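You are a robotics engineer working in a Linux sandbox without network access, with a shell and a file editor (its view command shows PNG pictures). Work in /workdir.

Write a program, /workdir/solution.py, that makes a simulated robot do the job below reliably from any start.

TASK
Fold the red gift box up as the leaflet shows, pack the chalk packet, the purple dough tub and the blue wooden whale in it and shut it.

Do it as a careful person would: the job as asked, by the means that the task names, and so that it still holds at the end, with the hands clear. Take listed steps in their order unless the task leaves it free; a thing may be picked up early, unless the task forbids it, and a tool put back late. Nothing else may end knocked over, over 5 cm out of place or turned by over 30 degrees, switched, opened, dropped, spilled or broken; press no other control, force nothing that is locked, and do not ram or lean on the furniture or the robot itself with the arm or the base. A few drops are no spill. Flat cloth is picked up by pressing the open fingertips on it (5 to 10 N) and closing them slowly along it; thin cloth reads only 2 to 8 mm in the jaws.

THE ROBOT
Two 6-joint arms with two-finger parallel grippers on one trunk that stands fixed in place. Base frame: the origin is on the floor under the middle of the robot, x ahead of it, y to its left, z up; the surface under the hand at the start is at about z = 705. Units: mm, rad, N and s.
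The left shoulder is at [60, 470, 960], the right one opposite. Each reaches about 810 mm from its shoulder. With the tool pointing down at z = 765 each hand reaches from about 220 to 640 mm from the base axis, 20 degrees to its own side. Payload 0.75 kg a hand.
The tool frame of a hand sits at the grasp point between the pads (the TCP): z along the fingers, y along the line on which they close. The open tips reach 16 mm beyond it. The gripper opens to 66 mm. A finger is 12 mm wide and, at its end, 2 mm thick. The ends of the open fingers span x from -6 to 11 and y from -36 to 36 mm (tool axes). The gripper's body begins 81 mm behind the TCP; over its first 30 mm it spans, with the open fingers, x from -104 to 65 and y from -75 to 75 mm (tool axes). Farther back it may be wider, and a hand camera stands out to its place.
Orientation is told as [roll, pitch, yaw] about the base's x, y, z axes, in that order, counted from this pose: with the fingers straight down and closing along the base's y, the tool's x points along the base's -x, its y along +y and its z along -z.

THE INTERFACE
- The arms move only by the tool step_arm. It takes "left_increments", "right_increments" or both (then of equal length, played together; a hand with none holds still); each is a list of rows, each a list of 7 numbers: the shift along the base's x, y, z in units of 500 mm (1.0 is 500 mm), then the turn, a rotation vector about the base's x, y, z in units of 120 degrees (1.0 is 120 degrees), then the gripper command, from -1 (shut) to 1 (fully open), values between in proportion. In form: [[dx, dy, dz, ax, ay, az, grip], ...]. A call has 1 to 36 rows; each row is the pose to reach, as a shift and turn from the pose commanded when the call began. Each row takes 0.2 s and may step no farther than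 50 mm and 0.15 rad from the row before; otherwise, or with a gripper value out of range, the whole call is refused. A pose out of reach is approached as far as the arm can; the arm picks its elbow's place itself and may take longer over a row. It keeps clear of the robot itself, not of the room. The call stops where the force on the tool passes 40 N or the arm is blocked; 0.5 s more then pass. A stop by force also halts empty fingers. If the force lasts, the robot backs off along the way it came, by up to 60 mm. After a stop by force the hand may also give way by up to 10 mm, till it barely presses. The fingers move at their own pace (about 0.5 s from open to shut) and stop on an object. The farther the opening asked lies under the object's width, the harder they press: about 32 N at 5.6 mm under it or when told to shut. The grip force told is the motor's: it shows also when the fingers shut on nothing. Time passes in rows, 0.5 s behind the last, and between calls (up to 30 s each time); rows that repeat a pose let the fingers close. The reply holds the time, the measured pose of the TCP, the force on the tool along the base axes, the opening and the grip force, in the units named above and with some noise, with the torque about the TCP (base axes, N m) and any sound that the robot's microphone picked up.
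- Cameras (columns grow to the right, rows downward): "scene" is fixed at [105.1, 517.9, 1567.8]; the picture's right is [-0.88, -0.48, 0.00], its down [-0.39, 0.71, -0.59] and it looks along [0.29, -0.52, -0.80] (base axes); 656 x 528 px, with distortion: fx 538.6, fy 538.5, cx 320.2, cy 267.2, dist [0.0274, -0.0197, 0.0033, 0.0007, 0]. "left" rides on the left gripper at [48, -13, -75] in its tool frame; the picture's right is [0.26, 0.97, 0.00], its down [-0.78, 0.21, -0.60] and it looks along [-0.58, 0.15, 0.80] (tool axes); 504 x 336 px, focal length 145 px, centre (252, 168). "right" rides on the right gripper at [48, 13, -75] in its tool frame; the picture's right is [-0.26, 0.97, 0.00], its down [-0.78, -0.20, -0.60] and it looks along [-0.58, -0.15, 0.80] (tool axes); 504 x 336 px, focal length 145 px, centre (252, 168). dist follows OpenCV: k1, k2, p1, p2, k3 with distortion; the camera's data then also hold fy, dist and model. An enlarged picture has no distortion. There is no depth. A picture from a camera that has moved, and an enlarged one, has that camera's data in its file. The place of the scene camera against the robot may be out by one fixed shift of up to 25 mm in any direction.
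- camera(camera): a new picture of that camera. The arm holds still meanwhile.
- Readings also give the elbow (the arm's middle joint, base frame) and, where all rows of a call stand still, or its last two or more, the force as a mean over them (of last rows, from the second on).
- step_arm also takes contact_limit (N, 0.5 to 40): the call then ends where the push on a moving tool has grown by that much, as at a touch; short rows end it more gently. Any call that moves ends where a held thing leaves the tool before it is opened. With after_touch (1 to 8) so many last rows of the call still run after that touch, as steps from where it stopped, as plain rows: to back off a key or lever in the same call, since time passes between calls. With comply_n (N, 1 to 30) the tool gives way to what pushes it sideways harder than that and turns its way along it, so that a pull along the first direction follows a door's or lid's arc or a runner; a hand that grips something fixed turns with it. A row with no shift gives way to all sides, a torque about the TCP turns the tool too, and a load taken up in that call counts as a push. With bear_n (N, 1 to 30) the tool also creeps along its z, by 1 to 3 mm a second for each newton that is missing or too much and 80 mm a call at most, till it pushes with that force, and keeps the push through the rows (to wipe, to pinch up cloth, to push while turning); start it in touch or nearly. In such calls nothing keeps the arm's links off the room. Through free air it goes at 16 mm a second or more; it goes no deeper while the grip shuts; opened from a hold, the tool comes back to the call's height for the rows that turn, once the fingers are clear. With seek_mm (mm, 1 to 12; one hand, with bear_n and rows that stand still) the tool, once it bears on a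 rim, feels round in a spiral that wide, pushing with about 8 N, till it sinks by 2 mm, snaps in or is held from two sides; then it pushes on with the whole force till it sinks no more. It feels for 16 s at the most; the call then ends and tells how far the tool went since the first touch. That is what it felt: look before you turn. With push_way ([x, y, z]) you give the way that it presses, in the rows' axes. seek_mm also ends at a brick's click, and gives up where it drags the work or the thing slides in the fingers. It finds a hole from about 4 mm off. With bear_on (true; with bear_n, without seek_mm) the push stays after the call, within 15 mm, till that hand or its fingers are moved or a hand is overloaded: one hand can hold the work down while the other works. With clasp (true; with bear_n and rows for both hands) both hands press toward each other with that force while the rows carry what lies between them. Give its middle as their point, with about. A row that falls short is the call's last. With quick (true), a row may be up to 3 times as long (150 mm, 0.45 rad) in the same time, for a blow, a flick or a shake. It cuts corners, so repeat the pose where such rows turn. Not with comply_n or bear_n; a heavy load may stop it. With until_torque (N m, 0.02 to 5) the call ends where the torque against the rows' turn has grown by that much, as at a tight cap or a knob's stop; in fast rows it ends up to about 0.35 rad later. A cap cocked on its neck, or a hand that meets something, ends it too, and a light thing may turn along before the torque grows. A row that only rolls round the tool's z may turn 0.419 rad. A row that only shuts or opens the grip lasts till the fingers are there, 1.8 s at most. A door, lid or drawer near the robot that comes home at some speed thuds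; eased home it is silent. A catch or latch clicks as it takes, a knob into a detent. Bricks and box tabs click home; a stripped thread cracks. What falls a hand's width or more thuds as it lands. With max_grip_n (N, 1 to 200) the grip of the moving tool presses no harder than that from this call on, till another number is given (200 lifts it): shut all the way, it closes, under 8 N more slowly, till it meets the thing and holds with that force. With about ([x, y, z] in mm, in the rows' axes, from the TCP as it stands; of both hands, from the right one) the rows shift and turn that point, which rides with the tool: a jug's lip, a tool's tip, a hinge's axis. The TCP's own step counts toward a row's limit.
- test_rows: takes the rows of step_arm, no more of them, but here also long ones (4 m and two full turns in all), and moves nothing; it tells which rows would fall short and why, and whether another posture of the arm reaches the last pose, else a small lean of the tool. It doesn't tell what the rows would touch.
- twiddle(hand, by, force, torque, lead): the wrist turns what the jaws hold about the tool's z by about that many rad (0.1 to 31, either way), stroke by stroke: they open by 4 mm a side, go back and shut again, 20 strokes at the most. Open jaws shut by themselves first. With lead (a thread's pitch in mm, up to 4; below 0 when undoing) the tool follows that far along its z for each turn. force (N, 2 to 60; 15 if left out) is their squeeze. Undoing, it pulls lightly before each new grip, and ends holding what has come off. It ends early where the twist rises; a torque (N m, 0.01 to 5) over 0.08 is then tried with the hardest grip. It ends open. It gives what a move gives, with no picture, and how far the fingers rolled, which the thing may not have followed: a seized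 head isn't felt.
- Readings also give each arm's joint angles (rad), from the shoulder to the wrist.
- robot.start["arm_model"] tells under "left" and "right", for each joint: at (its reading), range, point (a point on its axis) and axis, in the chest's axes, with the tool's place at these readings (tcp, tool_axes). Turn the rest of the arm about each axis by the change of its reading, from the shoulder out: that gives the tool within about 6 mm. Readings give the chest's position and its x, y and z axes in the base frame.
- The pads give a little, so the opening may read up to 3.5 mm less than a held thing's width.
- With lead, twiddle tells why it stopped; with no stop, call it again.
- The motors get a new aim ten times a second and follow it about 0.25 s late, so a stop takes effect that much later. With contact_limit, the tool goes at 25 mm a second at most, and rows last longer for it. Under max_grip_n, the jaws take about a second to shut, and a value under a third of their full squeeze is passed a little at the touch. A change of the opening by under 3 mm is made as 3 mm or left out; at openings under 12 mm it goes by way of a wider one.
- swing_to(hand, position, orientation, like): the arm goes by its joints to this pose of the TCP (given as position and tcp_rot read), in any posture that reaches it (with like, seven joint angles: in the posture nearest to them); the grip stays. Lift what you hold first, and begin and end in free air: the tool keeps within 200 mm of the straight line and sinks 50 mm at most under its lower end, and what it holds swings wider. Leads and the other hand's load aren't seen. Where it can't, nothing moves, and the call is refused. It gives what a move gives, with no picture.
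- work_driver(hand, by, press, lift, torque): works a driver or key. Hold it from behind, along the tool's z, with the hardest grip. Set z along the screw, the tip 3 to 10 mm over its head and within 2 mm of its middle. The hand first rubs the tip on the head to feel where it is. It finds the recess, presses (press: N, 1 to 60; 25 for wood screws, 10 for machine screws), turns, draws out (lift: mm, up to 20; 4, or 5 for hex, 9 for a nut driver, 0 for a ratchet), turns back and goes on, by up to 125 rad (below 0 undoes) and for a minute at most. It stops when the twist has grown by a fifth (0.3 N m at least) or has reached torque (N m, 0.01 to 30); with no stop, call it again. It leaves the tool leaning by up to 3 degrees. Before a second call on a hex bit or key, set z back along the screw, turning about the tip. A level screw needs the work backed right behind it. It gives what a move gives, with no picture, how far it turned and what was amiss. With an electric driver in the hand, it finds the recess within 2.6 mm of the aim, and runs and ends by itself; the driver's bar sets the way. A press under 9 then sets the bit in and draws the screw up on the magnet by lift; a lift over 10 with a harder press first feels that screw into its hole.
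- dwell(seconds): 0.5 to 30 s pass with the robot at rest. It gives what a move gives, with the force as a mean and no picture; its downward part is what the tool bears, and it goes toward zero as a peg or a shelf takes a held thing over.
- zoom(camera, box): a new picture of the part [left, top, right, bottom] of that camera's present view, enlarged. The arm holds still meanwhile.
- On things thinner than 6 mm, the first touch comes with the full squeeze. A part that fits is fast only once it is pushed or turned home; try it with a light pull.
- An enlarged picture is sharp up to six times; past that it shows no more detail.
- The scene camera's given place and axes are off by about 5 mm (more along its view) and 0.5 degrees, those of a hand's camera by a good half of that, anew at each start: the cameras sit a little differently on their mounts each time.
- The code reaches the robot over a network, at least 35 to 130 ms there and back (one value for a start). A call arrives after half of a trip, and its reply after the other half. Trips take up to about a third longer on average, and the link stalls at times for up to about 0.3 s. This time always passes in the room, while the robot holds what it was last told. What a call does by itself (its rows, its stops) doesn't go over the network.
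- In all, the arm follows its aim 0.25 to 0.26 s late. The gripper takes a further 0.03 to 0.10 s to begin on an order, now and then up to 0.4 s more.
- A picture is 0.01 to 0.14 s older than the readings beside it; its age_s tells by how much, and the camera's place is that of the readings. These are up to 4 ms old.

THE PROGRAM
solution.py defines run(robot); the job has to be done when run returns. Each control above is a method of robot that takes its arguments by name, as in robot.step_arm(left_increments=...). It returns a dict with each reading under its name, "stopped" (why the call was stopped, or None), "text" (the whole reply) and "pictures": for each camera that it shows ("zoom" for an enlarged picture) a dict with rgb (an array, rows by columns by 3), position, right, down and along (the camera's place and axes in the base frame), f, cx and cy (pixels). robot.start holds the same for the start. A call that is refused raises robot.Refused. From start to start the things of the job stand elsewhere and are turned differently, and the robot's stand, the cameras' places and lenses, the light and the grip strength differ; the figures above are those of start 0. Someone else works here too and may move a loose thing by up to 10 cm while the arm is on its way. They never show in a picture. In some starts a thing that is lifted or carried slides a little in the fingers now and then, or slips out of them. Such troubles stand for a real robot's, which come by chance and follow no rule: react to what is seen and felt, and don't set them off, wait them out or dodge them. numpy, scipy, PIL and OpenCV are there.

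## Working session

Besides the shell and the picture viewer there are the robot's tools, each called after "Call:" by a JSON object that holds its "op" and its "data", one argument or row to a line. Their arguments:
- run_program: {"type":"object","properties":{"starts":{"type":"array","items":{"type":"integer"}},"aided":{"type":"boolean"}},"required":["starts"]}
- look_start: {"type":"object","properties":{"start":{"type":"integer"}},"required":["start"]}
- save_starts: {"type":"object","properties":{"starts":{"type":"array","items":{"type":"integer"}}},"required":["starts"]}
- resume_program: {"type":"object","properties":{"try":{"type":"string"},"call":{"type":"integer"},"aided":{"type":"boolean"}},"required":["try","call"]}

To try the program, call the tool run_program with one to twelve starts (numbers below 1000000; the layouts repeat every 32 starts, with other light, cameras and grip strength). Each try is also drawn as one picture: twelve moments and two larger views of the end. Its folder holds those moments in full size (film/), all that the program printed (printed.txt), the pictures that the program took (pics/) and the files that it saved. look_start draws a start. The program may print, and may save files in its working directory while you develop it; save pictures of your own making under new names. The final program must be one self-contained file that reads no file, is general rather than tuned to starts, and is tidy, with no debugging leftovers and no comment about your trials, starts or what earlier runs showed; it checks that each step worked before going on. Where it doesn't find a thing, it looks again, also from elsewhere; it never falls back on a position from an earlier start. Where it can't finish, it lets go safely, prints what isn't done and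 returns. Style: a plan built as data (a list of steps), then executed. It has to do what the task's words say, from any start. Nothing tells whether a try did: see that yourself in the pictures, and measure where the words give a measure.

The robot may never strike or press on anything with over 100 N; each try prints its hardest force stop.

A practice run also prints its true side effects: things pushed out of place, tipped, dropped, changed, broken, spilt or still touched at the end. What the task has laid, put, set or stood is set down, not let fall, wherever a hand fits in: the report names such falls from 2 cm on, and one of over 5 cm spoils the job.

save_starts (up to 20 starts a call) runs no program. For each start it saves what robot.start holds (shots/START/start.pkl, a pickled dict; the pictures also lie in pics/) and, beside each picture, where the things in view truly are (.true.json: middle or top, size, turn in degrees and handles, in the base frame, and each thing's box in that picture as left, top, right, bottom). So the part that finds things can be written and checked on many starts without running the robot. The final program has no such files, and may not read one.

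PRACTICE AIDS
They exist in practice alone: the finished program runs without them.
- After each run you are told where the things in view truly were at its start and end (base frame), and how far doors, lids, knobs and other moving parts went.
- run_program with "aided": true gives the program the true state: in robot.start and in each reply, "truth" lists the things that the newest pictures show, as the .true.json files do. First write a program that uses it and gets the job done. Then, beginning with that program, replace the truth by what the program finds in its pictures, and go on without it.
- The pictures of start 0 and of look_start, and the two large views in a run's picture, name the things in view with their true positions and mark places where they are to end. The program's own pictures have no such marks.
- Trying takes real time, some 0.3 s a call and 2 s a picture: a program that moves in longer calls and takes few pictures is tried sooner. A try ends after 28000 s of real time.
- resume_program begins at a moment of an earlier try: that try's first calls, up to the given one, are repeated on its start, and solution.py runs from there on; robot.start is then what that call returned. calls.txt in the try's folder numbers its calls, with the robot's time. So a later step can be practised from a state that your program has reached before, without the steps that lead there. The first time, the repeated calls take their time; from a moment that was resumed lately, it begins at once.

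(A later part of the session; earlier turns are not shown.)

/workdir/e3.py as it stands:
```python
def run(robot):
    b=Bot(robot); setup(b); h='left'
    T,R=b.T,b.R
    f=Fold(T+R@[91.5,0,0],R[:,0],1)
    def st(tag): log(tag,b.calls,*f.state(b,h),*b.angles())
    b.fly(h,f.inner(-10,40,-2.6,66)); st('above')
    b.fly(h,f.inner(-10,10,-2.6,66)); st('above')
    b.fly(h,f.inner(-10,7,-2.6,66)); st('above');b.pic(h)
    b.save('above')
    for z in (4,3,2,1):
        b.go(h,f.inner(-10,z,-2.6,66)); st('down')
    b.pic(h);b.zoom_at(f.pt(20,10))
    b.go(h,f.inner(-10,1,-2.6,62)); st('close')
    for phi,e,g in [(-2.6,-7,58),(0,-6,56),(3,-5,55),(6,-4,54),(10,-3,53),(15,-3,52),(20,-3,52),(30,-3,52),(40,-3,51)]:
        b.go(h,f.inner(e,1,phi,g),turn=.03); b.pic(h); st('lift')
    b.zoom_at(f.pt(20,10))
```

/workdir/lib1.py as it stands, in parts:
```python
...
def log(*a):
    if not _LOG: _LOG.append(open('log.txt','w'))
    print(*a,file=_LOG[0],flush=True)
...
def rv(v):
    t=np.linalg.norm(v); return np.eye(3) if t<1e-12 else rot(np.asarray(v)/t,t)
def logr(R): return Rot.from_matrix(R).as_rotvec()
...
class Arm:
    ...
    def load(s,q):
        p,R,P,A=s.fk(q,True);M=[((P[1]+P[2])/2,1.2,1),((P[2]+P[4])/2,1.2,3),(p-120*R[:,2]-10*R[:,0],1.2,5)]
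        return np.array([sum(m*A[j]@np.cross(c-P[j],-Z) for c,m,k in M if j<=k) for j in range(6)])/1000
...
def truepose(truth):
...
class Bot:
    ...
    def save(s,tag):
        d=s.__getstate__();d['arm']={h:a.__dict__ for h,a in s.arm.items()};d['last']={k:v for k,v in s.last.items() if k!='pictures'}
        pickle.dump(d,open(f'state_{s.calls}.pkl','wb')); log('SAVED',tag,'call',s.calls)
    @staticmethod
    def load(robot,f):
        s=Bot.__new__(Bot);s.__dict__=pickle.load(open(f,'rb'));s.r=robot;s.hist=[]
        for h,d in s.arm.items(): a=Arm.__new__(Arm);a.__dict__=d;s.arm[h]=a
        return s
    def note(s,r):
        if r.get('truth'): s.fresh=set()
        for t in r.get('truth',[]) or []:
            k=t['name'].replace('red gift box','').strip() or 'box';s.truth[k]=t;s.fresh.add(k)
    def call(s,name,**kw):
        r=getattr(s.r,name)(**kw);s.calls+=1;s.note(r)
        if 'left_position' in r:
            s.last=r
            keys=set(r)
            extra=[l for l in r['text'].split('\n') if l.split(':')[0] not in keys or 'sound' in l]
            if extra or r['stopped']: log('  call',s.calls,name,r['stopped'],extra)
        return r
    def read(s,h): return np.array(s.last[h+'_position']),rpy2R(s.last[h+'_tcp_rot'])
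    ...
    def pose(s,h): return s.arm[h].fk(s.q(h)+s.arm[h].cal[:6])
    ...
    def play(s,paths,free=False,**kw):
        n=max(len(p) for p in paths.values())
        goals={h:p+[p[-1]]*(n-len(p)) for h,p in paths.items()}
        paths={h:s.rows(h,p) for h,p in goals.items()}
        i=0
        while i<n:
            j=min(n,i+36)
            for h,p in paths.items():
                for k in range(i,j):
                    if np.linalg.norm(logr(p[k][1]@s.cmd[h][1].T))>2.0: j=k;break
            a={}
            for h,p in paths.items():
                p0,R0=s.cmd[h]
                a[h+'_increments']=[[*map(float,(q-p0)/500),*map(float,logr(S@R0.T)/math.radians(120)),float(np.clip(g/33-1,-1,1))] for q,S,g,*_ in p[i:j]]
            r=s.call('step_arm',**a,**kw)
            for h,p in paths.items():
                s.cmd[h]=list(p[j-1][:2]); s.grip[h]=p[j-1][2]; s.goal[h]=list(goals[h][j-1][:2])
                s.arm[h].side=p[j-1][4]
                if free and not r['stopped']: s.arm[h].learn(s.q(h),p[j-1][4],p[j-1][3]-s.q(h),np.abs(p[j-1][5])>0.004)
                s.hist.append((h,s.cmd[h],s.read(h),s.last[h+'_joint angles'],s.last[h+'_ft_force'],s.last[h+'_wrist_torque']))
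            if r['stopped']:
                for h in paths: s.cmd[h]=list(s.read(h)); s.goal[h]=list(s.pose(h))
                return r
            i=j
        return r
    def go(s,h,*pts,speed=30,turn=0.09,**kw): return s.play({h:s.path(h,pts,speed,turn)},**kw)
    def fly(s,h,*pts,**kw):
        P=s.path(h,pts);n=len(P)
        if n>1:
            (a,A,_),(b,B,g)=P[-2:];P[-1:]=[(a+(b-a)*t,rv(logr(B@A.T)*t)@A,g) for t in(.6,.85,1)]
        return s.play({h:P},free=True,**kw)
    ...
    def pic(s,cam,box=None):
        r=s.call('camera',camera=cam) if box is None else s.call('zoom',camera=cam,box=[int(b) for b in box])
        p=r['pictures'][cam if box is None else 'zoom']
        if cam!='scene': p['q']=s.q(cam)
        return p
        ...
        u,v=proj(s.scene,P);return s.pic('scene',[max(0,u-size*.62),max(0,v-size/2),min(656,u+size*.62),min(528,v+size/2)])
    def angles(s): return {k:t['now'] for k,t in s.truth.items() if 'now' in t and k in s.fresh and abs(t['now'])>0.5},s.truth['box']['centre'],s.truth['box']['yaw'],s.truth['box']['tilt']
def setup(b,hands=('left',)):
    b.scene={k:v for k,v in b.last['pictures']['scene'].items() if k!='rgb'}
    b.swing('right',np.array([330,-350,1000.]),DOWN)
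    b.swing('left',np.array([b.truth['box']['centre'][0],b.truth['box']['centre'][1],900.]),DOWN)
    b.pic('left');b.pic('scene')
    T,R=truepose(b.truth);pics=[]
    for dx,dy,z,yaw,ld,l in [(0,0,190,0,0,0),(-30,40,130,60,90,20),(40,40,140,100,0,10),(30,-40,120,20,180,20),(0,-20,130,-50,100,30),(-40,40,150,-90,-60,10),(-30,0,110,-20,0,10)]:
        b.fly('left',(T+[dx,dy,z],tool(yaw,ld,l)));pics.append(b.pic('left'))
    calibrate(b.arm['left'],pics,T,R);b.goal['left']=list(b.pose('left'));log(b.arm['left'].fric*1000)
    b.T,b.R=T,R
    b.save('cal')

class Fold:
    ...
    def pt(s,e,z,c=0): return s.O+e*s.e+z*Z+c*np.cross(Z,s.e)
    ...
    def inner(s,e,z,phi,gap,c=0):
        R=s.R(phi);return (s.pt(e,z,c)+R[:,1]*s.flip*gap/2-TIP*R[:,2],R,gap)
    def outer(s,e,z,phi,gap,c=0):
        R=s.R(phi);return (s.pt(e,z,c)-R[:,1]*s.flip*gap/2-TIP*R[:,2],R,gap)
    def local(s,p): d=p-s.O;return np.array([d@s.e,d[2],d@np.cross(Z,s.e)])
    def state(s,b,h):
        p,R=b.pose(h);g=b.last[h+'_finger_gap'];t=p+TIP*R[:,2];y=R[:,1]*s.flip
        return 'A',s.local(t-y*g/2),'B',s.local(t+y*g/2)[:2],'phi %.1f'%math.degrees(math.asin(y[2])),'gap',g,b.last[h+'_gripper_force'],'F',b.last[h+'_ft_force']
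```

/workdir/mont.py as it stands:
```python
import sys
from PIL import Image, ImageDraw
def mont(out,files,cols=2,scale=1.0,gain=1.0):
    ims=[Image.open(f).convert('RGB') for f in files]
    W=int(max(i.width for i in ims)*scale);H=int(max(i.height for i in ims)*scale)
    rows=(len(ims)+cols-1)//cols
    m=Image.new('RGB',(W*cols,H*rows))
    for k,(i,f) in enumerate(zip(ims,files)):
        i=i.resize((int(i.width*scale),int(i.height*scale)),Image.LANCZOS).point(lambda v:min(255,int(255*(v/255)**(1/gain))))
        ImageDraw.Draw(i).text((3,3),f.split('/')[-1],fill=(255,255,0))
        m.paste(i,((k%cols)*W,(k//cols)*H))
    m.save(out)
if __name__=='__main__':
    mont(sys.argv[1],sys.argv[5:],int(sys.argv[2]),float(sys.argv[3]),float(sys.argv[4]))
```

Call:
{"op": "run_program", "data": {
  "starts": [14],
  "aided": true
}}

```text
start 14: the program crashed; ended at 32 s after 21 calls; force stops 0; side effects: none; picture: runs/006_start14/film.png
truly, at the start (base frame, mm): red gift box middle [320.0, 302.0, 706.0], turned -171.0 degrees; chalk packet middle [424.0, -116.0, 720.0], turned -79.0 degrees; red gift box inside top [320.0, 300.0, 708.0], turned -171.0 degrees; purple dough tub middle [339.0, -135.0, 725.0], turned -84.0 degrees; blue wooden whale middle [255.0, -128.0, 720.0], turned -92.0 degrees; red gift box lid flap middle [364.0, 13.0, 706.0], turned to 0.0 degrees (shut 90.0, open 0.0); tray of presents middle [338.0, -125.0, 712.0], turned -84.0 degrees; red gift box left side middle [436.0, 319.0, 706.0], turned to 0.0 degrees (shut 90.0, open 0.0); red gift box front wall middle [304.0, 403.0, 706.0], turned to -0.0 degrees (shut 90.0, open 0.0); red gift box lid middle [350.0, 105.0, 706.0], turned to 0.0 degrees (shut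 90.0, open 0.0); red gift box back wall middle [335.0, 201.0, 706.0], turned to -0.0 degrees (shut 90.0, open 0.0); red gift box wall top middle [300.0, 431.0, 706.0], turned to -0.0 degrees (shut 90.0, open 0.0); red gift box right lid wing middle [245.0, 86.0, 706.0], turned to 0.0 degrees (shut 90.0, open 0.0); red gift box left front ear middle [420.0, 421.0, 706.0], turned to -0.0 degrees (shut 90.0, open 0.0); red gift box left back ear middle [451.0, 219.0, 706.0], turned to 0.0 degrees (shut 90.0, open 0.0); red gift box right side middle [204.0, 284.0, 706.0], turned to 0.0 degrees (shut 90.0, open 0.0)
truly, at the end (base frame, mm): red gift box middle [320.0, 302.0, 706.0], turned -171.0 degrees; chalk packet middle [424.0, -116.0, 720.0], turned -79.0 degrees; red gift box inside top [320.0, 300.0, 708.0], turned -171.0 degrees; purple dough tub middle [339.0, -135.0, 725.0], turned -84.0 degrees; blue wooden whale middle [255.0, -128.0, 720.0], turned -92.0 degrees; red gift box right side middle [204.0, 284.0, 706.0], turned to 0.0 degrees (shut 90.0, open 0.0); red gift box right front ear middle [189.0, 386.0, 706.0], turned to -0.0 degrees (shut 90.0, open 0.0); red gift box right back ear middle [219.0, 184.0, 706.0], turned to 0.0 degrees (shut 90.0, open 0.0); red gift box front wall middle [304.0, 403.0, 706.0], turned to -0.0 degrees (shut 90.0, open 0.0); red gift box back wall middle [335.0, 201.0, 706.0], turned to -0.0 degrees (shut 90.0, open 0.0); red gift box wall top middle [300.0, 431.0, 706.0], turned to -0.0 degrees (shut 90.0, open 0.0); red gift box inner wall middle [296.0, 460.0, 706.0], turned to -0.0 degrees (shut 90.0, open 0.0); red gift box left side middle [436.0, 319.0, 706.0], turned to 0.0 degrees (shut 90.0, open 0.0);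 red gift box right lid wing middle [245.0, 86.0, 706.0], turned to 0.0 degrees (shut 90.0, open 0.0); red gift box lid middle [350.0, 105.0, 706.0], turned to 0.0 degrees (shut 90.0, open 0.0); red gift box left front ear middle [420.0, 421.0, 706.0], turned to -0.0 degrees (shut 90.0, open 0.0)
truly, parts that move: red gift box lid flap turns from 90 (shut) to 0 (open) degrees: 0 at the start, 0 to 0 on the way, 0 at the end; red gift box left side turns from 90 (shut) to 0 (open) degrees: 0 at the start, 0 to 0 on the way, 0 at the end; red gift box front wall turns from 90 (shut) to 0 (open) degrees: -0 at the start, -0 to -0 on the way, -0 at the end; red gift box lid turns from 90 (shut) to 0 (open) degrees: 0 at the start, 0 to 0 on the way, 0 at the end; red gift box back wall turns from 90 (shut) to 0 (open) degrees: -0 at the start, -0 to -0 on the way, -0 at the end; red gift box wall top turns from 90 (shut) to 0 (open) degrees: -0 at the start, -0 to -0 on the way, -0 at the end; red gift box right lid wing turns from 90 (shut) to 0 (open) degrees: 0 at the start, 0 to 0 on the way, 0 at the end; red gift box left front ear turns from 90 (shut) to 0 (open) degrees: -0 at the start, -0 to -0 on the way, -0 at the end
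Traceback (most recent call last):
  File "solution.py", line 246, in run
    b.fly(h,f.inner(-10,10,-2.6,66)); st('above')
    ~~~~~^^^^^^^^^^^^^^^^^^^^^^^^^^^
  File "solution.py", line 201, in fly
    return s.play({h:P},free=True,**kw)
           ~~~~~~^^^^^^^^^^^^^^^^^^^^^^
  File "solution.py", line 185, in play
    r=s.call('step_arm',**a,**kw)
  File "solution.py", line 139, in call
    r=getattr(s.r,name)(**kw);s.calls+=1;s.note(r)
Refused: row 1 steps farther than a row can; nothing moved
```

```bash
cd /workdir; R=$(ls -d runs/* | tail -1); cat $R/log.txt | sed 's/  */ /g'; ls $R/pics/*.png | tail -16 | xargs -n1 basename | tr '\n' ' '
```

```text
cal left [-0.4 0.5 -0.5 -0.1 1. 2. ] [ 2.5 -0.3 -1. ] [0.4 0.1 0. ] [156, 152, 131, 130, 174, 258, 222] 0.18
[[ -0.1 0. 3.8 0. ]
 [ -0.8 -11.3 6.2 3.7]
 [ -1.1 -14.2 6.9 5.7]
 [ 2.8 8.8 1.2 -0.8]
 [ 0.2 0. 3.1 -0. ]
 [ 0.2 0. 0.5 -0. ]]
SAVED cal call 18
above 20 A [-31.3 58.7 21.3] B [14.1 59.2] phi 0.4 gap 66.0 0.0 F [1.4, -1.3, -0.2] {} [320.0, 302.0, 706.0] -171.0 0
000_left.png 000_right.png 000_scene.png 003_left.png 004_scene.png 006_left.png 008_left.png 011_left.png 013_left.png 016_left.png 018_left.png 021_left.png 
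```

```bash
cd /workdir; python3 - <<'E'
s=open('lib1.py').read()
s=s.replace("""            if r['stopped']:
                for h in paths:""","""            for h in paths:
                d=np.linalg.norm(s.read(h)[0]-s.cmd[h][0])
                if d>30: log('  SHORT',h,round(d),s.last[h+'_joint angles'],paths[h][j-1][3],r['text'][:200] if not r['text'].startswith('time') else r['text'][-100:])
            if r['stopped']:
                for h in paths:""")
s=s.replace("""        i=0
        while i<n:
            j=min""","""        k=max(math.ceil(max(np.linalg.norm(p[0][0]-s.cmd[h][0])/45,np.linalg.norm(logr(p[0][1]@s.cmd[h][1].T))/0.14)) for h,p in paths.items())
        if k>1:
            for h,p in paths.items():
                (a,A),(b,B)=s.cmd[h],p[0][:2]
                paths[h]=[(a+(b-a)*t/k,rv(logr(B@A.T)*t/k)@A,*p[0][2:]) for t in range(1,k)]+p;goals[h]=goals[h][:1]*(k-1)+goals[h]
            n+=k-1
        i=0
        while i<n:
            j=min""")
open('lib1.py','w').write(s)
E
cat lib1.py e3.py > solution.py
cat > last.sh <<'E'
#!/bin/bash
R=$(ls -d /workdir/runs/* | tail -1); cat $R/log.txt | sed 's/  */ /g; s/\[ /[/g; s/ \]/]/g; s/\.0,/,/g; s/\.0\]/]/g' | cut -c1-${1:-260}; echo $R; ls $R/pics/*.png | tail -${2:-16} | xargs -n1 basename | sed 's/.png//' | tr '\n' ' '
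E
chmod +x last.sh
```

```text
(no output)
```

Call:
{"op": "run_program", "data": {
  "starts": [1],
  "aided": true
}}

```text
start 1: the program ran to its end; ended at 50 s after 48 calls; force stops 0; side effects: gift box is still touched; picture: runs/007_start1/film.png
truly, at the start (base frame, mm): red gift box middle [394.0, 283.0, 706.0], turned 177.0 degrees; chalk packet middle [470.0, -182.0, 720.0], turned -91.0 degrees; red gift box inside top [394.0, 281.0, 708.0], turned 177.0 degrees; purple dough tub middle [384.0, -182.0, 725.0], turned -96.0 degrees; blue wooden whale middle [303.0, -158.0, 720.0], turned -104.0 degrees; red gift box lid flap middle [379.0, -8.0, 706.0], turned to 0.0 degrees (shut 90.0, open 0.0); tray of presents middle [385.0, -172.0, 712.0], turned -96.0 degrees; red gift box back wall middle [389.0, 181.0, 706.0], turned to -0.0 degrees (shut 90.0, open 0.0); red gift box lid middle [384.0, 84.0, 706.0], turned to 0.0 degrees (shut 90.0, open 0.0); red gift box right back ear middle [272.0, 187.0, 706.0], turned to 0.0 degrees (shut 90.0, open 0.0); red gift box right lid wing middle [277.0, 86.0, 706.0], turned to 0.0 degrees (shut 90.0, open 0.0); red gift box right side middle [277.0, 289.0, 706.0], turned to 0.0 degrees (shut 90.0, open 0.0); red gift box left back ear middle [505.0, 175.0, 706.0], turned to 0.0 degrees (shut 90.0, open 0.0); red gift box left lid wing middle [490.0, 75.0, 706.0], turned to 0.0 degrees (shut 90.0, open 0.0); red gift box left side middle [511.0, 277.0, 706.0], turned to 0.0 degrees (shut 90.0, open 0.0); red gift box front wall middle [399.0, 385.0, 706.0], turned to -0.0 degrees (shut 90.0, open 0.0)
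truly, at the end (base frame, mm): red gift box middle [396.0, 282.0, 706.0], turned 177.0 degrees; chalk packet middle [470.0, -182.0, 720.0], turned -91.0 degrees; red gift box inside top [396.0, 281.0, 708.0], turned 177.0 degrees; purple dough tub middle [384.0, -182.0, 725.0], turned -96.0 degrees; blue wooden whale middle [303.0, -158.0, 720.0], turned -104.0 degrees; red gift box right side middle [280.0, 288.0, 714.0], turned to 17.0 degrees (shut 90.0, open 0.0); red gift box right back ear middle [275.0, 186.0, 714.0], turned to 0.1 degrees (shut 90.0, open 0.0); red gift box right front ear middle [285.0, 390.0, 714.0], turned to 0.0 degrees (shut 90.0, open 0.0); red gift box back wall middle [391.0, 180.0, 707.0], turned to 0.1 degrees (shut 90.0, open 0.0); red gift box front wall middle [401.0, 384.0, 707.0], turned to 0.1 degrees (shut 90.0, open 0.0); red gift box wall top middle [402.0, 413.0, 707.0], turned to -0.0 degrees (shut 90.0, open 0.0); red gift box inner wall middle [404.0, 442.0, 707.0], turned to -0.0 degrees (shut 90.0, open 0.0); left birch drawer middle [381.0, 194.0, 591.0], slid to 0.0 (shut 0.0, open 304.0); red gift box right lid wing middle [280.0, 85.0, 707.0], turned to 0.1 degrees (shut 90.0, open 0.0); red gift box left side middle [513.0, 277.0, 707.0], turned to -0.0 degrees (shut 90.0, open 0.0); red gift box lid middle [386.0, 83.0, 707.0], turned to -0.1 degrees (shut 90.0, open 0.0)
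truly, parts that move: red gift box lid flap turns from 90 (shut) to 0 (open) degrees: 0 at the start, 0 to 0 on the way, 0 at the end; red gift box back wall turns from 90 (shut) to 0 (open) degrees: -0 at the start, -0 to 0.1 on the way, 0.1 at the end; red gift box lid turns from 90 (shut) to 0 (open) degrees: 0 at the start, -0.1 to 0 on the way, -0.1 at the end; red gift box right back ear turns from 90 (shut) to 0 (open) degrees: 0 at the start, 0 to 0.1 on the way, 0.1 at the end; red gift box right lid wing turns from 90 (shut) to 0 (open) degrees: 0 at the start, 0 to 0.1 on the way, 0.1 at the end; red gift box right side turns from 90 (shut) to 0 (open) degrees: 0 at the start, 0 to 36.7 on the way, 17 at the end; red gift box left back ear turns from 90 (shut) to 0 (open) degrees: 0 at the start, 0 to 0 on the way, 0 at the end; red gift box left lid wing turns from 90 (shut) to 0 (open) degrees: 0 at the start, 0 to 0 on the way, 0 at the end
```

```bash
/workdir/last.sh
```

```text
cal left [-0.2 -0.3 0.1 0.5 0. -0.8] [0.4 -3.6 1.8] [-0.3 -0. 0.] [161, 139, 132, 128, 173, 252, 205] 0.21
[[0. 0. 4. 0.]
 [-0.3 -10.5 7.3 3.8]
 [-1.2 -13.7 7.8 6.9]
 [-0.6 -0.8 3.4 0.1]
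 [-0.5 -2.1 5. 0.2]
 [0.1 0.2 4.9 0.]]
SAVED cal call 18
above 19 A [-8.1 38.3 -0.3] B [58. 35.6] phi -2.4 gap 66.1 0.1 F [0.1, 0.3, 1.3] {} [394, 283, 706] 177.0 0
above 20 A [-8.7 8.2 -0.2] B [57.3 5.2] phi -2.6 gap 66.1 0.0 F [-0.4, 0.8, 0.6] {} [394, 283, 706] 177.0 0
above 21 A [-10.3 6.1 0.5] B [55.7 3.1] phi -2.6 gap 66.1 0.0 F [-1.1, 0.4, 2.5] {} [394, 283, 706] 177.0 0
SAVED above call 22
down 23 A [-10.7 5.3 0.6] B [55.3 2.1] phi -2.7 gap 66.1 0.1 F [-1.6, -0.4, 14.8] {} [394, 283, 706] 177.0 0
down 24 A [-10.7 5.3 0.6] B [55.3 2.1] phi -2.7 gap 66.1 0.2 F [-3.3, 2.9, 15.3] {} [394, 283, 706] 177.0 0
down 25 A [-10.7 5.2 0.7] B [55.3 2.1] phi -2.7 gap 66.1 0.0 F [-5.1, 4.8, 23] {} [394, 283, 706] 177.0 0
down 26 A [-10.8 5.2 0.8] B [55.2 2.] phi -2.7 gap 66.1 0.2 F [-5.9, 5.5, 28.7] {} [394, 283, 706] 177.0 0
close 29 A [-8.1 4.8 1.4] B [55. 2.] phi -2.6 gap 63.2 3.8 F [-11, 5.7, 30.4] {} [394, 283, 706] 177.0 0
lift 31 A [-6.6 4.6 1.7] B [54.5 2.] phi -2.5 gap 61.2 8.0 F [-12.5, 6.6, 33.9] {} [392, 283, 706] 177.0 0
lift 33 A [-7.5 4.8 1.8] B [50.5 4.3] phi -0.5 gap 58.0 5.9 F [-6.9, 4.6, 20.8] {'right side': 2.4} [393, 283, 706] 177.0 0
lift 35 A [-7.6 4.8 1.8] B [50.3 7.5] phi 2.6 gap 58.0 5.2 F [-8.8, 5.4, 21.7] {'right side': 6.0} [394, 283, 706] 177.0 0
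lift 37 A [-7.7 5.1 2.] B [49.7 10.7] phi 5.6 gap 57.7 8.2 F [-5.5, 4.3, 19.8] {'right side': 9.4} [394, 283, 706] 177.0 0
lift 39 A [-7.9 4.9 1.9] B [48.8 14.2] phi 9.4 gap 57.4 13.7 F [-5.7, 3.7, 20.2] {'right side': 13.8} [394, 283, 706] 177.0 0
lift 41 A [-8. 5.1 1.9] B [47.3 19.5] phi 14.6 gap 57.1 13.0 F [-5.5, 3.7, 20] {'right side': 19.8} [394, 282, 706] 177.0 0
lift 43 A [-7.5 5.3 2.] B [45.3 24.2] phi 19.7 gap 56.0 9.4 F [-5.4, 3.8, 18.1] {'right side': 25.4} [394, 282, 706] 177.0 0
lift 45 A [-7.3 5.9 2.1] B [40.3 33.] phi 29.6 gap 54.8 6.4 F [-4.1, 2.9, 19.1] {'right side': 36.7} [394, 282, 706] 177.0 0
 call 46 step_arm stopped in row 6 (left hand): the held thing left the tool; the commanded pose is now the measured one []
lift 47 A [-4.9 6.7 2.3] B [33.7 39.3] phi 40.1 gap 50.5 0.0 F [0.1, 0.2, 5.1] {'right side': 17.0} [396, 282, 706] 177.0 0
/workdir/runs/007_start1
016_left 018_left 021_left 026_left 031_left 032_zoom 036_left 038_left 040_left 042_left 045_left 047_left 049_left 051_left 054_left 055_zoom 
```

```bash
cd /workdir; P=runs/007_start1/pics; python3 mont.py v/a.png 3 0.9 1.6 $P/031_left.png $P/045_left.png $P/051_left.png $P/032_zoom.png $P/055_zoom.png $P/054_left.png
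```

```text
(no output)
```

View /workdir/v/a.png

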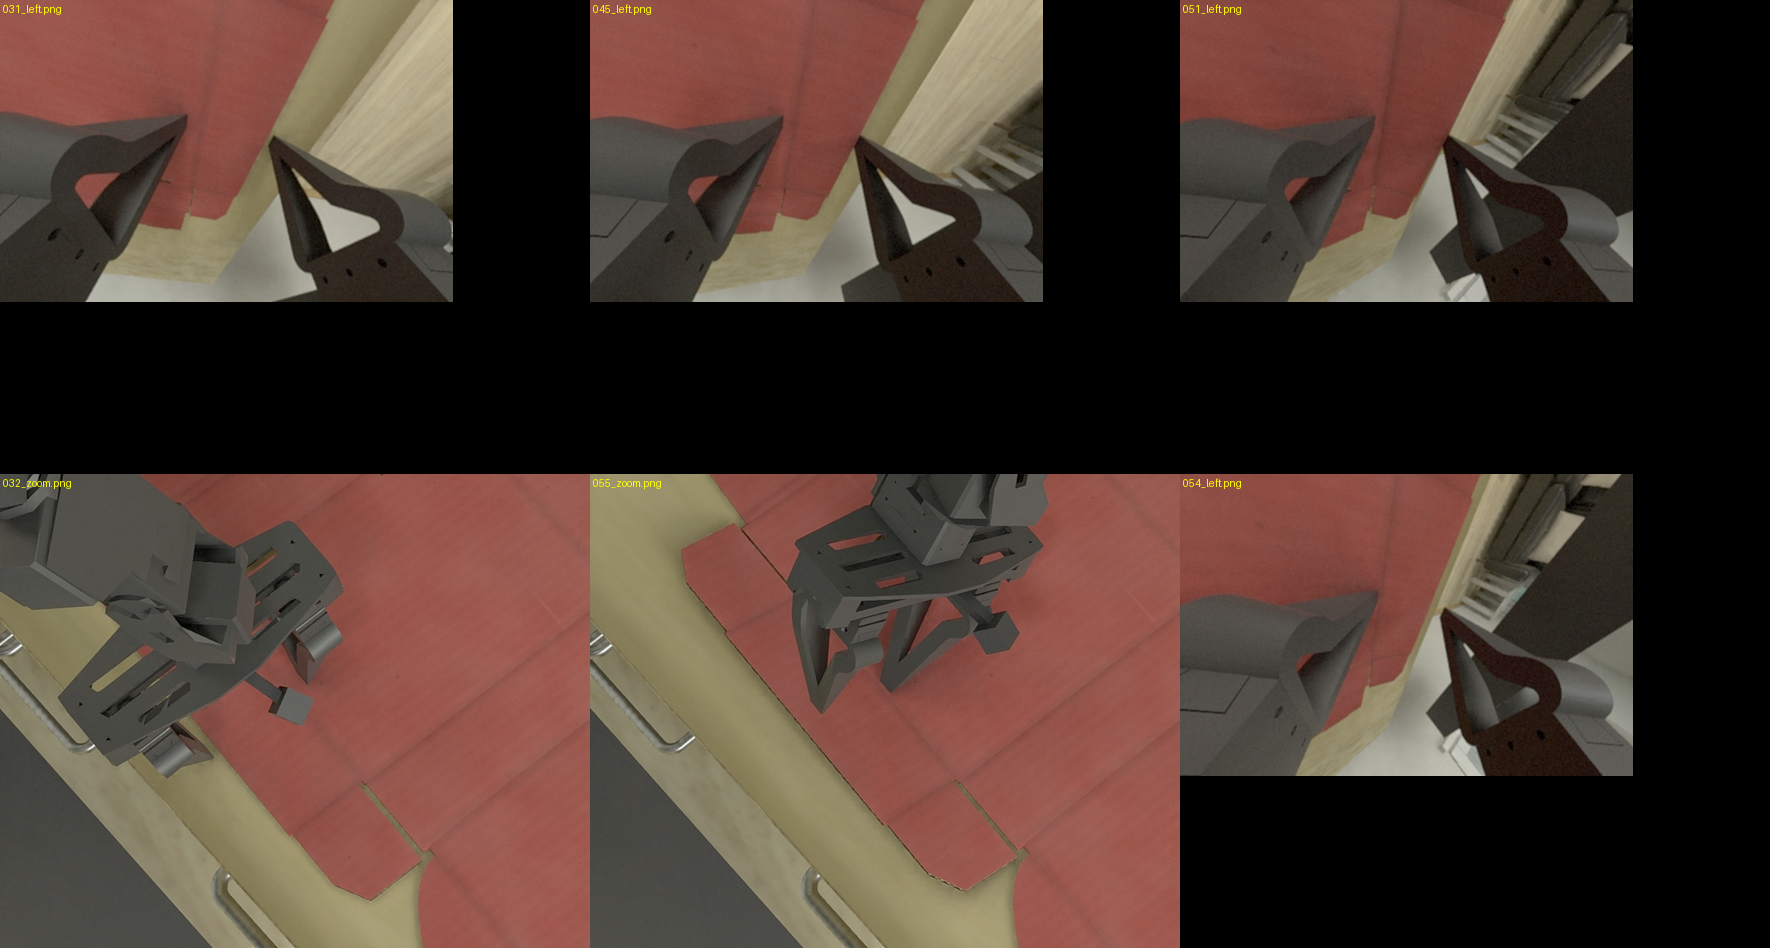

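```bash
cd /workdir; python3 - <<'E'
s=open('lib1.py').read()
s=s.replace("pickle.dump(d,open(f'state_{s.calls}.pkl','wb')); log('SAVED',tag,'call',s.calls)","os.makedirs('st',exist_ok=True);pickle.dump(d,open(f'st/{s.calls}.pkl','wb'))")
s=s.replace("""s.goal[h]=list(s.pose(h))
                return r
            i=j
""","""s.goal[h]=list(s.pose(h))
                s.save('');return r
            i=j
        s.save('')
""")
s=s.replace("""    def local(s,p)""","""    def held(s,th,r,gap,c=0,h=1.5):
        a=math.radians(th);return (s.pt((r+TIP)*math.cos(a),h+(r+TIP)*math.sin(a),c),s.R(th-90),gap)
    def local(s,p)""")
s=s.replace("""        s=Bot.__new__(Bot);s.__dict__=pickle.load(open(f,'rb'));""","""        s=Bot.__new__(Bot);s.__dict__=pickle.load(open('/workdir/runs/'+f+'.pkl','rb'));""")
s=s.replace("return {k:t['now'] for k,t in s.truth.items() if 'now' in t and k in s.fresh and abs(t['now'])>0.5},s.truth['box']['centre'],s.truth['box']['yaw'],s.truth['box']['tilt']","return ' '.join('%s=%.0f'%(''.join(w[0] for w in k.split()),t['now']) for k,t in sorted(s.truth.items()) if 'now' in t and k in s.fresh and abs(t['now'])>0.9),s.truth['box']['centre'],s.truth['box']['yaw'],s.truth['box']['tilt']")
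s=s.replace("log(b.arm['left'].fric*1000)","")
open('lib1.py','w').write(s)
E
cat > e4.py <<'E'
def run(robot):
    b=Bot.load(robot,'007_start1/state_22');h='left'
    b.last=robot.start;b.calls=46;b.note(robot.start);b.cmd[h]=list(b.read(h));b.goal[h]=list(b.pose(h));b.grip[h]=51
    T,R=truepose(b.truth);T[2]+=2
    f=Fold(T+R@[91.5,0,0],R[:,0],1)
    def st(tag): log(tag,b.calls,*f.state(b,h)[4:],*b.angles())
    b.fly(h,f.inner(-5,40,40,50),f.inner(0,60,0,50),f.outer(65,6,-40,40));st('')
    b.fly(h,f.outer(50,3,-40,40),f.outer(35,3,-40,35),speed=5);st('under');b.pic(h)
    b.go(h,f.held(50,22,20),speed=3);st('lift');b.pic(h)
    b.go(h,f.held(50,22,0),max_grip_n=12);st('shut');b.pic(h)
    prev=50
    for th in (60,75,90,105,120,135):
        b.go(h,*[f.held(t,22,0) for t in np.arange(prev,th+.1,5)]);st('at %d'%th)
        b.go(h,f.held(th,22,50),f.held(th,22,50));st('   open')
        b.go(h,f.held(th,22,0),f.held(th,22,0));st('   shut');prev=th
    b.go(h,f.held(th,22,60),f.held(th,22,60));st('   open')
    b.fly(h,f.held(115,22,60),f.held(115,70,60));st('away');b.pic(h)
    for i in range(3): b.call('dwell',seconds=20);st('dwell')
E
cat lib1.py e4.py > solution.py
```

```text
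(no output)
```

Call:
{"op": "resume_program", "data": {
  "try": "007_start1",
  "call": 46,
  "aided": true
}}

```text
start 1: the program crashed; ended at 53 s after 2 calls; force stops 0; side effects: none; picture: runs/008_start1/film.png
truly, at the start (base frame, mm): red gift box middle [394.0, 283.0, 706.0], turned 177.0 degrees; chalk packet middle [470.0, -182.0, 720.0], turned -91.0 degrees; red gift box inside top [394.0, 281.0, 708.0], turned 177.0 degrees; purple dough tub middle [384.0, -182.0, 725.0], turned -96.0 degrees; blue wooden whale middle [303.0, -158.0, 720.0], turned -104.0 degrees; red gift box lid flap middle [379.0, -8.0, 706.0], turned to 0.0 degrees (shut 90.0, open 0.0); tray of presents middle [385.0, -172.0, 712.0], turned -96.0 degrees; red gift box back wall middle [389.0, 181.0, 706.0], turned to -0.0 degrees (shut 90.0, open 0.0); red gift box lid middle [384.0, 84.0, 706.0], turned to 0.0 degrees (shut 90.0, open 0.0); red gift box right back ear middle [272.0, 187.0, 706.0], turned to 0.0 degrees (shut 90.0, open 0.0); red gift box right lid wing middle [277.0, 86.0, 706.0], turned to 0.0 degrees (shut 90.0, open 0.0); red gift box right side middle [277.0, 289.0, 706.0], turned to 0.0 degrees (shut 90.0, open 0.0); red gift box left back ear middle [505.0, 175.0, 706.0], turned to 0.0 degrees (shut 90.0, open 0.0); red gift box left lid wing middle [490.0, 75.0, 706.0], turned to 0.0 degrees (shut 90.0, open 0.0); red gift box left side middle [511.0, 277.0, 706.0], turned to 0.0 degrees (shut 90.0, open 0.0); red gift box front wall middle [399.0, 385.0, 706.0], turned to -0.0 degrees (shut 90.0, open 0.0)
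truly, at the end (base frame, mm): red gift box middle [396.0, 282.0, 706.0], turned 177.0 degrees; chalk packet middle [470.0, -182.0, 720.0], turned -91.0 degrees; red gift box inside top [396.0, 281.0, 708.0], turned 177.0 degrees; purple dough tub middle [384.0, -182.0, 725.0], turned -96.0 degrees; blue wooden whale middle [303.0, -158.0, 720.0], turned -104.0 degrees; red gift box right side middle [280.0, 288.0, 714.0], turned to 17.0 degrees (shut 90.0, open 0.0); red gift box right back ear middle [275.0, 186.0, 714.0], turned to 0.1 degrees (shut 90.0, open 0.0); red gift box right front ear middle [285.0, 390.0, 714.0], turned to 0.0 degrees (shut 90.0, open 0.0); red gift box front wall middle [401.0, 384.0, 707.0], turned to 0.1 degrees (shut 90.0, open 0.0); red gift box back wall middle [391.0, 180.0, 707.0], turned to 0.0 degrees (shut 90.0, open 0.0); red gift box wall top middle [402.0, 413.0, 707.0], turned to -0.0 degrees (shut 90.0, open 0.0); red gift box inner wall middle [404.0, 442.0, 707.0], turned to -0.0 degrees (shut 90.0, open 0.0); red gift box right lid wing middle [280.0, 85.0, 707.0], turned to 0.1 degrees (shut 90.0, open 0.0); left birch drawer middle [381.0, 194.0, 591.0], slid to 0.0 (shut 0.0, open 304.0); red gift box lid middle [386.0, 83.0, 707.0], turned to -0.1 degrees (shut 90.0, open 0.0); red gift box left side middle [513.0, 277.0, 706.0], turned to -0.0 degrees (shut 90.0, open 0.0)
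truly, parts that move: red gift box lid flap turns from 90 (shut) to 0 (open) degrees: 0 at the start, 0 to 0 on the way, 0 at the end; red gift box back wall turns from 90 (shut) to 0 (open) degrees: -0 at the start, -0 to 0.1 on the way, 0 at the end; red gift box lid turns from 90 (shut) to 0 (open) degrees: 0 at the start, -0.1 to 0 on the way, -0.1 at the end; red gift box right back ear turns from 90 (shut) to 0 (open) degrees: 0 at the start, 0 to 0.1 on the way, 0.1 at the end; red gift box right lid wing turns from 90 (shut) to 0 (open) degrees: 0 at the start, 0 to 0.1 on the way, 0.1 at the end; red gift box right side turns from 90 (shut) to 0 (open) degrees: 0 at the start, 0 to 36.7 on the way, 17 at the end; red gift box left back ear turns from 90 (shut) to 0 (open) degrees: 0 at the start, 0 to 0 on the way, 0 at the end; red gift box left lid wing turns from 90 (shut) to 0 (open) degrees: 0 at the start, 0 to 0 on the way, 0 at the end
Traceback (most recent call last):
  File "solution.py", line 259, in run
    b.fly(h,f.outer(50,3,-40,40),f.outer(35,3,-40,35),speed=5);st('under');b.pic(h)
    ~~~~~^^^^^^^^^^^^^^^^^^^^^^^^^^^^^^^^^^^^^^^^^^^^^^^^^^^^^
  File "solution.py", line 211, in fly
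    return s.play({h:P},free=True,**kw)
           ~~~~~~^^^^^^^^^^^^^^^^^^^^^^
  File "solution.py", line 191, in play
    r=s.call('step_arm',**a,**kw)
  File "solution.py", line 139, in call
    r=getattr(s.r,name)(**kw);s.calls+=1;s.note(r)
Refused: row 3 steps farther than a row can; nothing moved
```

```bash
/workdir/last.sh 200 5
```

```text
 SHORT left 43 [0.829, 0.218, 0, 2.508, -0.574, 0.298, 2.883] [1.3 0.5 2.7 -2. 0.7 4.8]]
chest position: [0.1, -0.1, 959.9]
chest axes: [[1, 0, 0], [0, 1, 0], [0, 0, 1]]
 47 phi -13.1 gap 48.1 0.1 F [0.8, -1.6, 0.1] rs=17 [396, 282, 706] 177.0 0
/workdir/runs/008_start1ls: cannot access '/workdir/runs/008_start1/pics/*.png': No such file or directory
basename: missing operand
Try 'basename --help' for more information.
```

```bash
cd /workdir; cat > e4.py <<'E'
def run(robot):
    b=Bot.load(robot,'007_start1/state_22');h='left'
    b.last=robot.start;b.calls=46;b.note(robot.start);b.cmd[h]=list(b.read(h));b.goal[h]=list(b.pose(h));b.grip[h]=51
    T,R=truepose(b.truth);T[2]+=2
    f=Fold(T+R@[91.5,0,0],R[:,0],1)
    def st(tag): log(tag,b.calls,*f.state(b,h),*b.angles())
    b.fly(h,f.inner(-7,20,40,66),f.inner(-7,20,0,66),f.inner(-7,8,-2,66));st('')
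    b.go(h,f.inner(-7,3,-2,66),speed=3);st('down')
    b.go(h,f.inner(-4,3,-2,50),f.inner(-4,3,-2,50));st('shut')
    for phi in (10,20,30,40):
        b.go(h,f.inner(-3,3,phi,50),turn=.04);st('lift')
    b.go(h,f.inner(-3,3,40,66),f.inner(-3,3,40,66));st('open')
    b.go(h,f.inner(-3,3,-2,66));st('back')
    for g in (50,40,30,20,10):
        b.go(h,f.inner(-3,3,-2,g),f.inner(-3,3,-2,g));st('close')
    b.go(h,f.held(90,12,40));st('open')
    b.go(h,f.held(90,22,0),max_grip_n=12);st('shut');b.pic(h)
    prev=90
    for th in (105,120,135):
        b.go(h,*[f.held(t,22,0) for t in np.arange(prev,th+.1,5)]);st('at %d'%th)
        b.go(h,f.held(th,22,60),f.held(th,22,60));st('   open')
        b.go(h,f.held(th,22,0),f.held(th,22,0));prev=th
    b.go(h,f.held(th,22,60),f.held(th,22,60))
    b.fly(h,f.held(115,22,60),f.held(115,70,60));st('away');b.pic(h)
    for i in range(2): b.call('dwell',seconds=30);st('dwell')
E
cat lib1.py e4.py > solution.py
```

```text
(no output)
```

Call:
{"op": "resume_program", "data": {
  "try": "007_start1",
  "call": 46,
  "aided": true
}}

```text
start 1: the program ran to its end; ended at 148 s after 31 calls; force stops 2, the hardest at 40 N; side effects: none; picture: runs/009_start1/film.png
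truly, at the start (base frame, mm): red gift box middle [394.0, 283.0, 706.0], turned 177.0 degrees; chalk packet middle [470.0, -182.0, 720.0], turned -91.0 degrees; red gift box inside top [394.0, 281.0, 708.0], turned 177.0 degrees; purple dough tub middle [384.0, -182.0, 725.0], turned -96.0 degrees; blue wooden whale middle [303.0, -158.0, 720.0], turned -104.0 degrees; red gift box lid flap middle [379.0, -8.0, 706.0], turned to 0.0 degrees (shut 90.0, open 0.0); tray of presents middle [385.0, -172.0, 712.0], turned -96.0 degrees; red gift box back wall middle [389.0, 181.0, 706.0], turned to -0.0 degrees (shut 90.0, open 0.0); red gift box lid middle [384.0, 84.0, 706.0], turned to 0.0 degrees (shut 90.0, open 0.0); red gift box right back ear middle [272.0, 187.0, 706.0], turned to 0.0 degrees (shut 90.0, open 0.0); red gift box right lid wing middle [277.0, 86.0, 706.0], turned to 0.0 degrees (shut 90.0, open 0.0); red gift box right side middle [277.0, 289.0, 706.0], turned to 0.0 degrees (shut 90.0, open 0.0); red gift box left back ear middle [505.0, 175.0, 706.0], turned to 0.0 degrees (shut 90.0, open 0.0); red gift box left lid wing middle [490.0, 75.0, 706.0], turned to 0.0 degrees (shut 90.0, open 0.0); red gift box left side middle [511.0, 277.0, 706.0], turned to 0.0 degrees (shut 90.0, open 0.0); red gift box front wall middle [399.0, 385.0, 706.0], turned to -0.0 degrees (shut 90.0, open 0.0)
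truly, at the end (base frame, mm): red gift box middle [431.0, 273.0, 706.0], turned 177.0 degrees; chalk packet middle [470.0, -182.0, 720.0], turned -91.0 degrees; red gift box inside top [431.0, 271.0, 708.0], turned 177.0 degrees; purple dough tub middle [384.0, -182.0, 725.0], turned -96.0 degrees; blue wooden whale middle [303.0, -158.0, 720.0], turned -104.0 degrees; red gift box right side middle [315.0, 280.0, 714.0], turned to 16.5 degrees (shut 90.0, open 0.0); red gift box right front ear middle [321.0, 382.0, 714.0], turned to -0.0 degrees (shut 90.0, open 0.0); red gift box right back ear middle [310.0, 178.0, 714.0], turned to 0.1 degrees (shut 90.0, open 0.0); red gift box front wall middle [437.0, 375.0, 707.0], turned to 0.3 degrees (shut 90.0, open 0.0); red gift box back wall middle [426.0, 171.0, 706.0], turned to -0.0 degrees (shut 90.0, open 0.0); red gift box wall top middle [439.0, 404.0, 707.0], turned to -0.1 degrees (shut 90.0, open 0.0); red gift box inner wall middle [440.0, 432.0, 707.0], turned to -0.0 degrees (shut 90.0, open 0.0); red gift box left side middle [548.0, 266.0, 707.0], turned to 0.6 degrees (shut 90.0, open 0.0); left birch drawer middle [381.0, 194.0, 591.0], slid to 0.0 (shut 0.0, open 304.0); red gift box right lid wing middle [314.0, 77.0, 707.0], turned to 0.2 degrees (shut 90.0, open 0.0); red gift box lid middle [420.0, 74.0, 706.0], turned to 0.0 degrees (shut 90.0, open 0.0)
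truly, parts that move: red gift box lid flap turns from 90 (shut) to 0 (open) degrees: 0 at the start, 0 to 0 on the way, 0 at the end; red gift box back wall turns from 90 (shut) to 0 (open) degrees: -0 at the start, -0.1 to 0.1 on the way, -0 at the end; red gift box lid turns from 90 (shut) to 0 (open) degrees: 0 at the start, -0.1 to 0 on the way, 0 at the end; red gift box right back ear turns from 90 (shut) to 0 (open) degrees: 0 at the start, 0 to 0.1 on the way, 0.1 at the end; red gift box right lid wing turns from 90 (shut) to 0 (open) degrees: 0 at the start, 0 to 0.2 on the way, 0.2 at the end; red gift box right side turns from 90 (shut) to 0 (open) degrees: 0 at the start, 0 to 33.7 on the way, 16.5 at the end; red gift box left back ear turns from 90 (shut) to 0 (open) degrees: 0 at the start, 0 to 0 on the way, 0 at the end; red gift box left lid wing turns from 90 (shut) to 0 (open) degrees: 0 at the start, 0 to 0 on the way, 0 at the end
```

```bash
/workdir/last.sh 200 5
```

```text
 47 A [-9. 12.1 0.7] B [56.4 9.1] phi -2.6 gap 65.5 0.1 F [0.5, -1.2, 1.3] rs=17 [399, 281, 706] 177.0 0
down 48 A [-10.8 6.4 3.] B [54.6 3.4] phi -2.6 gap 65.5 0.0 F [-1.6, 0.9, 0.6] rs=17 [399, 281, 706] 177.0 0
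shut 49 A [-7.5 6.5 1.8] B [42. 4.2] phi -2.6 gap 49.6 0.6 F [-2.1, 1.4, 0.4] rs=17 [401, 281, 706] 177.0 0
lift 50 A [-7.9 6.5 1.6] B [41.1 14.1] phi 8.8 gap 49.6 0.1 F [-1.3, 1.4, 0.3] rs=23 [402, 281, 708] 176.0 1
lift 51 A [-8.6 6.6 1.7] B [38. 22.6] phi 18.9 gap 49.3 0.1 F [-1.7, 0.8, 1.2] rs=34 [403, 281, 708] 176.0 1
lift 52 A [-8.3 5.9 1.8] B [35.1 29.8] phi 28.9 gap 49.6 0.0 F [-1.5, 1.2, 0.9] rs=17 [404, 281, 706] 177.0 0
lift 53 A [-8.5 5.9 1.9] B [30.1 37.] phi 38.8 gap 49.6 0.0 F [-1.5, 2.1, 1] rs=17 [404, 281, 706] 177.0 0
open 54 A [-3.1 5. 1.2] B [47.2 47.] phi 39.8 gap 65.5 0.1 F [3, -0.4, -1.1] rs=17 [401, 282, 706] 177.0 0
back 55 A [-4.5 4.5 1.] B [60.9 1.9] phi -2.3 gap 65.5 0.0 F [0.7, -0.3, -2.4] rs=17 [402, 282, 706] 177.0 0
close 56 A [-7.3 6.5 2.7] B [42.2 4.2] phi -2.7 gap 49.6 0.0 F [-1.3, 1.8, 1] rs=16 [401, 281, 707] 177.0 0
close 57 A [-7.1 6.1 2.4] B [32.5 4.2] phi -2.7 gap 39.7 0.3 F [-1.1, 1.6, 0.7] rs=16 [412, 279, 707] 176.0 0
close 58 A [-8.1 7.6 4.1] B [24.9 6.] phi -2.7 gap 33.1 8.3 F [-4.5, 0.9, 7.1] rs=18 [418, 278, 706] 176.0 0
 call 59 step_arm stopped in row 2 (left hand): the force on the tool passed its limit at 40 N (the readings are from after the stop); the commanded pose is now the measured one []
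close 59 A [-12.9 8.7 5.9] B [17.7 7.1] phi -3.0 gap 30.7 3.7 F [0.9, -0.3, 0.6] rs=18 [426, 276, 706] 176.0 0
 call 60 step_arm stopped in row 2 (left hand): the force on the tool passed its limit at 40 N (the readings are from after the stop); the commanded pose is now the measured one []
close 60 A [-13.3 9.7 5.8] B [13.7 8.5] phi -2.7 gap 27.0 6.2 F [-1.7, 1.1, 1.4] rs=17 [430, 276, 706] 177.0 0
open 61 A [-24.6 17.8 3.9] B [15.1 17.2] phi -1.0 gap 39.7 0.1 F [0.2, -0.4, -2] rs=16 [430, 276, 706] 177.0 0
shut 62 A [-8.6 26.3 0.9] B [7.1 26.2] phi -0.3 gap 15.7 0.0 F [2.3, -2.1, -1.6] rs=16 [430, 276, 706] 177.0 0
at 105 64 A [-10.9 26.6 3.6] B [-10.9 26.6] phi 13.9 gap 0.0 0.0 F [-1.9, 1.2, 0.3] rs=16 [430, 276, 706] 177.0 0
 open 65 A [-36.1 18.2 1.7] B [22. 33.3] phi 14.6 gap 60.0 0.0 F [0.4, 0, -0.2] rs=16 [430, 276, 706] 177.0 0
at 120 67 A [-21.1 21.1 2.6] B [-9.9 27.3] phi 28.9 gap 12.8 0.0 F [-2, 1.8, 1.6] rs=16 [430, 276, 706] 177.0 0
 open 68 A [-40.3 8.7 4.4] B [11.6 37.7] phi 29.2 gap 59.4 0.0 F [-1.7, 1.1, -0.6] rs=16 [430, 276, 706] 177.0 0
at 135 70 A [-26.7 14. 2.4] B [-15.4 24.9] phi 43.7 gap 15.7 0.0 F [-1.5, 1.2, 0.8] rs=16 [430, 276, 706] 177.0 0
 open 71 A [-37.4 4.2 2.7] B [3.7 45.5] phi 45.2 gap 58.3 0.0 F [-0.7, 0.1, 16.9] rs=16 [431, 276, 707] 177.0 0
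away 74 A [-61.1 54.4 3.3] B [-6.2 79.3] phi 24.4 gap 60.3 0.0 F [-0.4, -0.7, -2.1] rs=16 [431, 273, 706] 177.0 0
dwell 76 A [-65.1 59.1 4.1] B [-9.9 83.3] phi 23.6 gap 60.3 0.2 F [-0.2, 0.2, -0.4] rs=16 [431, 273, 706] 177.0 0
dwell 77 A [-65.8 60.7 4.1] B [-10.5 84.7] phi 23.5 gap 60.3 0.1 F [0.2, 0.3, -0.5] rs=16 [431, 273, 706] 177.0 0
/workdir/runs/009_start1
075_left 089_left 
```

```bash
cd /workdir; cat > e5.py <<'E'
def run(robot):
    b=Bot(robot); setup(b); h='left'
    T,R=b.T,b.R
    f=Fold(T+R@[91.5,0,0],R[:,0],1)
    def st(tag): log(tag,b.calls,*f.state(b,h),b.last[h+'_wrist_torque'],*b.angles())
    def sync(): b.cmd[h]=list(b.read(h));b.goal[h]=list(b.pose(h))
    for e in (62,-20):
        b.fly(h,f.inner(e,40,0,0));b.fly(h,f.inner(e,12,0,0))
        r=b.go(h,f.inner(e,-3,0,0),speed=0.7,contact_limit=5);st('touch')
        b.fly(h,f.inner(e,30,0,0))
    b.fly(h,f.inner(-10,30,-2.6,66));b.fly(h,f.inner(-10,9,-2.6,66));b.pic(h);st('above')
    B=dict(bear_n=12,push_way=[0,0,-1])
    r=b.go(h,f.inner(-10,5,-2.6,66),f.inner(-10,5,-2.6,66),f.inner(-10,5,-2.6,66),**B);st('bear');log(r['text'][-300:])
    r=b.go(h,(None,),**B);st('bear')
    r=b.go(h,f.inner(-6,5,-2.6,56),f.inner(-6,5,-2.6,56),**B);st('close')
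    r=b.go(h,f.inner(-4,5,45,50),turn=.04,**B);st('lift')
    r=b.go(h,f.inner(-4,5,45,66),f.inner(-4,5,45,66),**B);st('open')
    r=b.go(h,f.inner(-4,5,-2,66),**B);st('back')
    for g in (50,36,20):
        r=b.go(h,f.inner(-2,5,-2,g-8),f.inner(-2,5,-2,g-8),max_grip_n=6,**B);st('close')
        r=b.go(h,f.inner(-2,5,40,g-8),turn=.05,**B);st('lift')
        r=b.go(h,f.inner(-2,5,40,60),f.inner(-2,5,40,60),**B);st('open')
        r=b.go(h,f.inner(-2,5,-2,60),**B);st('back')
E
cat lib1.py e5.py > solution.py
```

```text
(no output)
```

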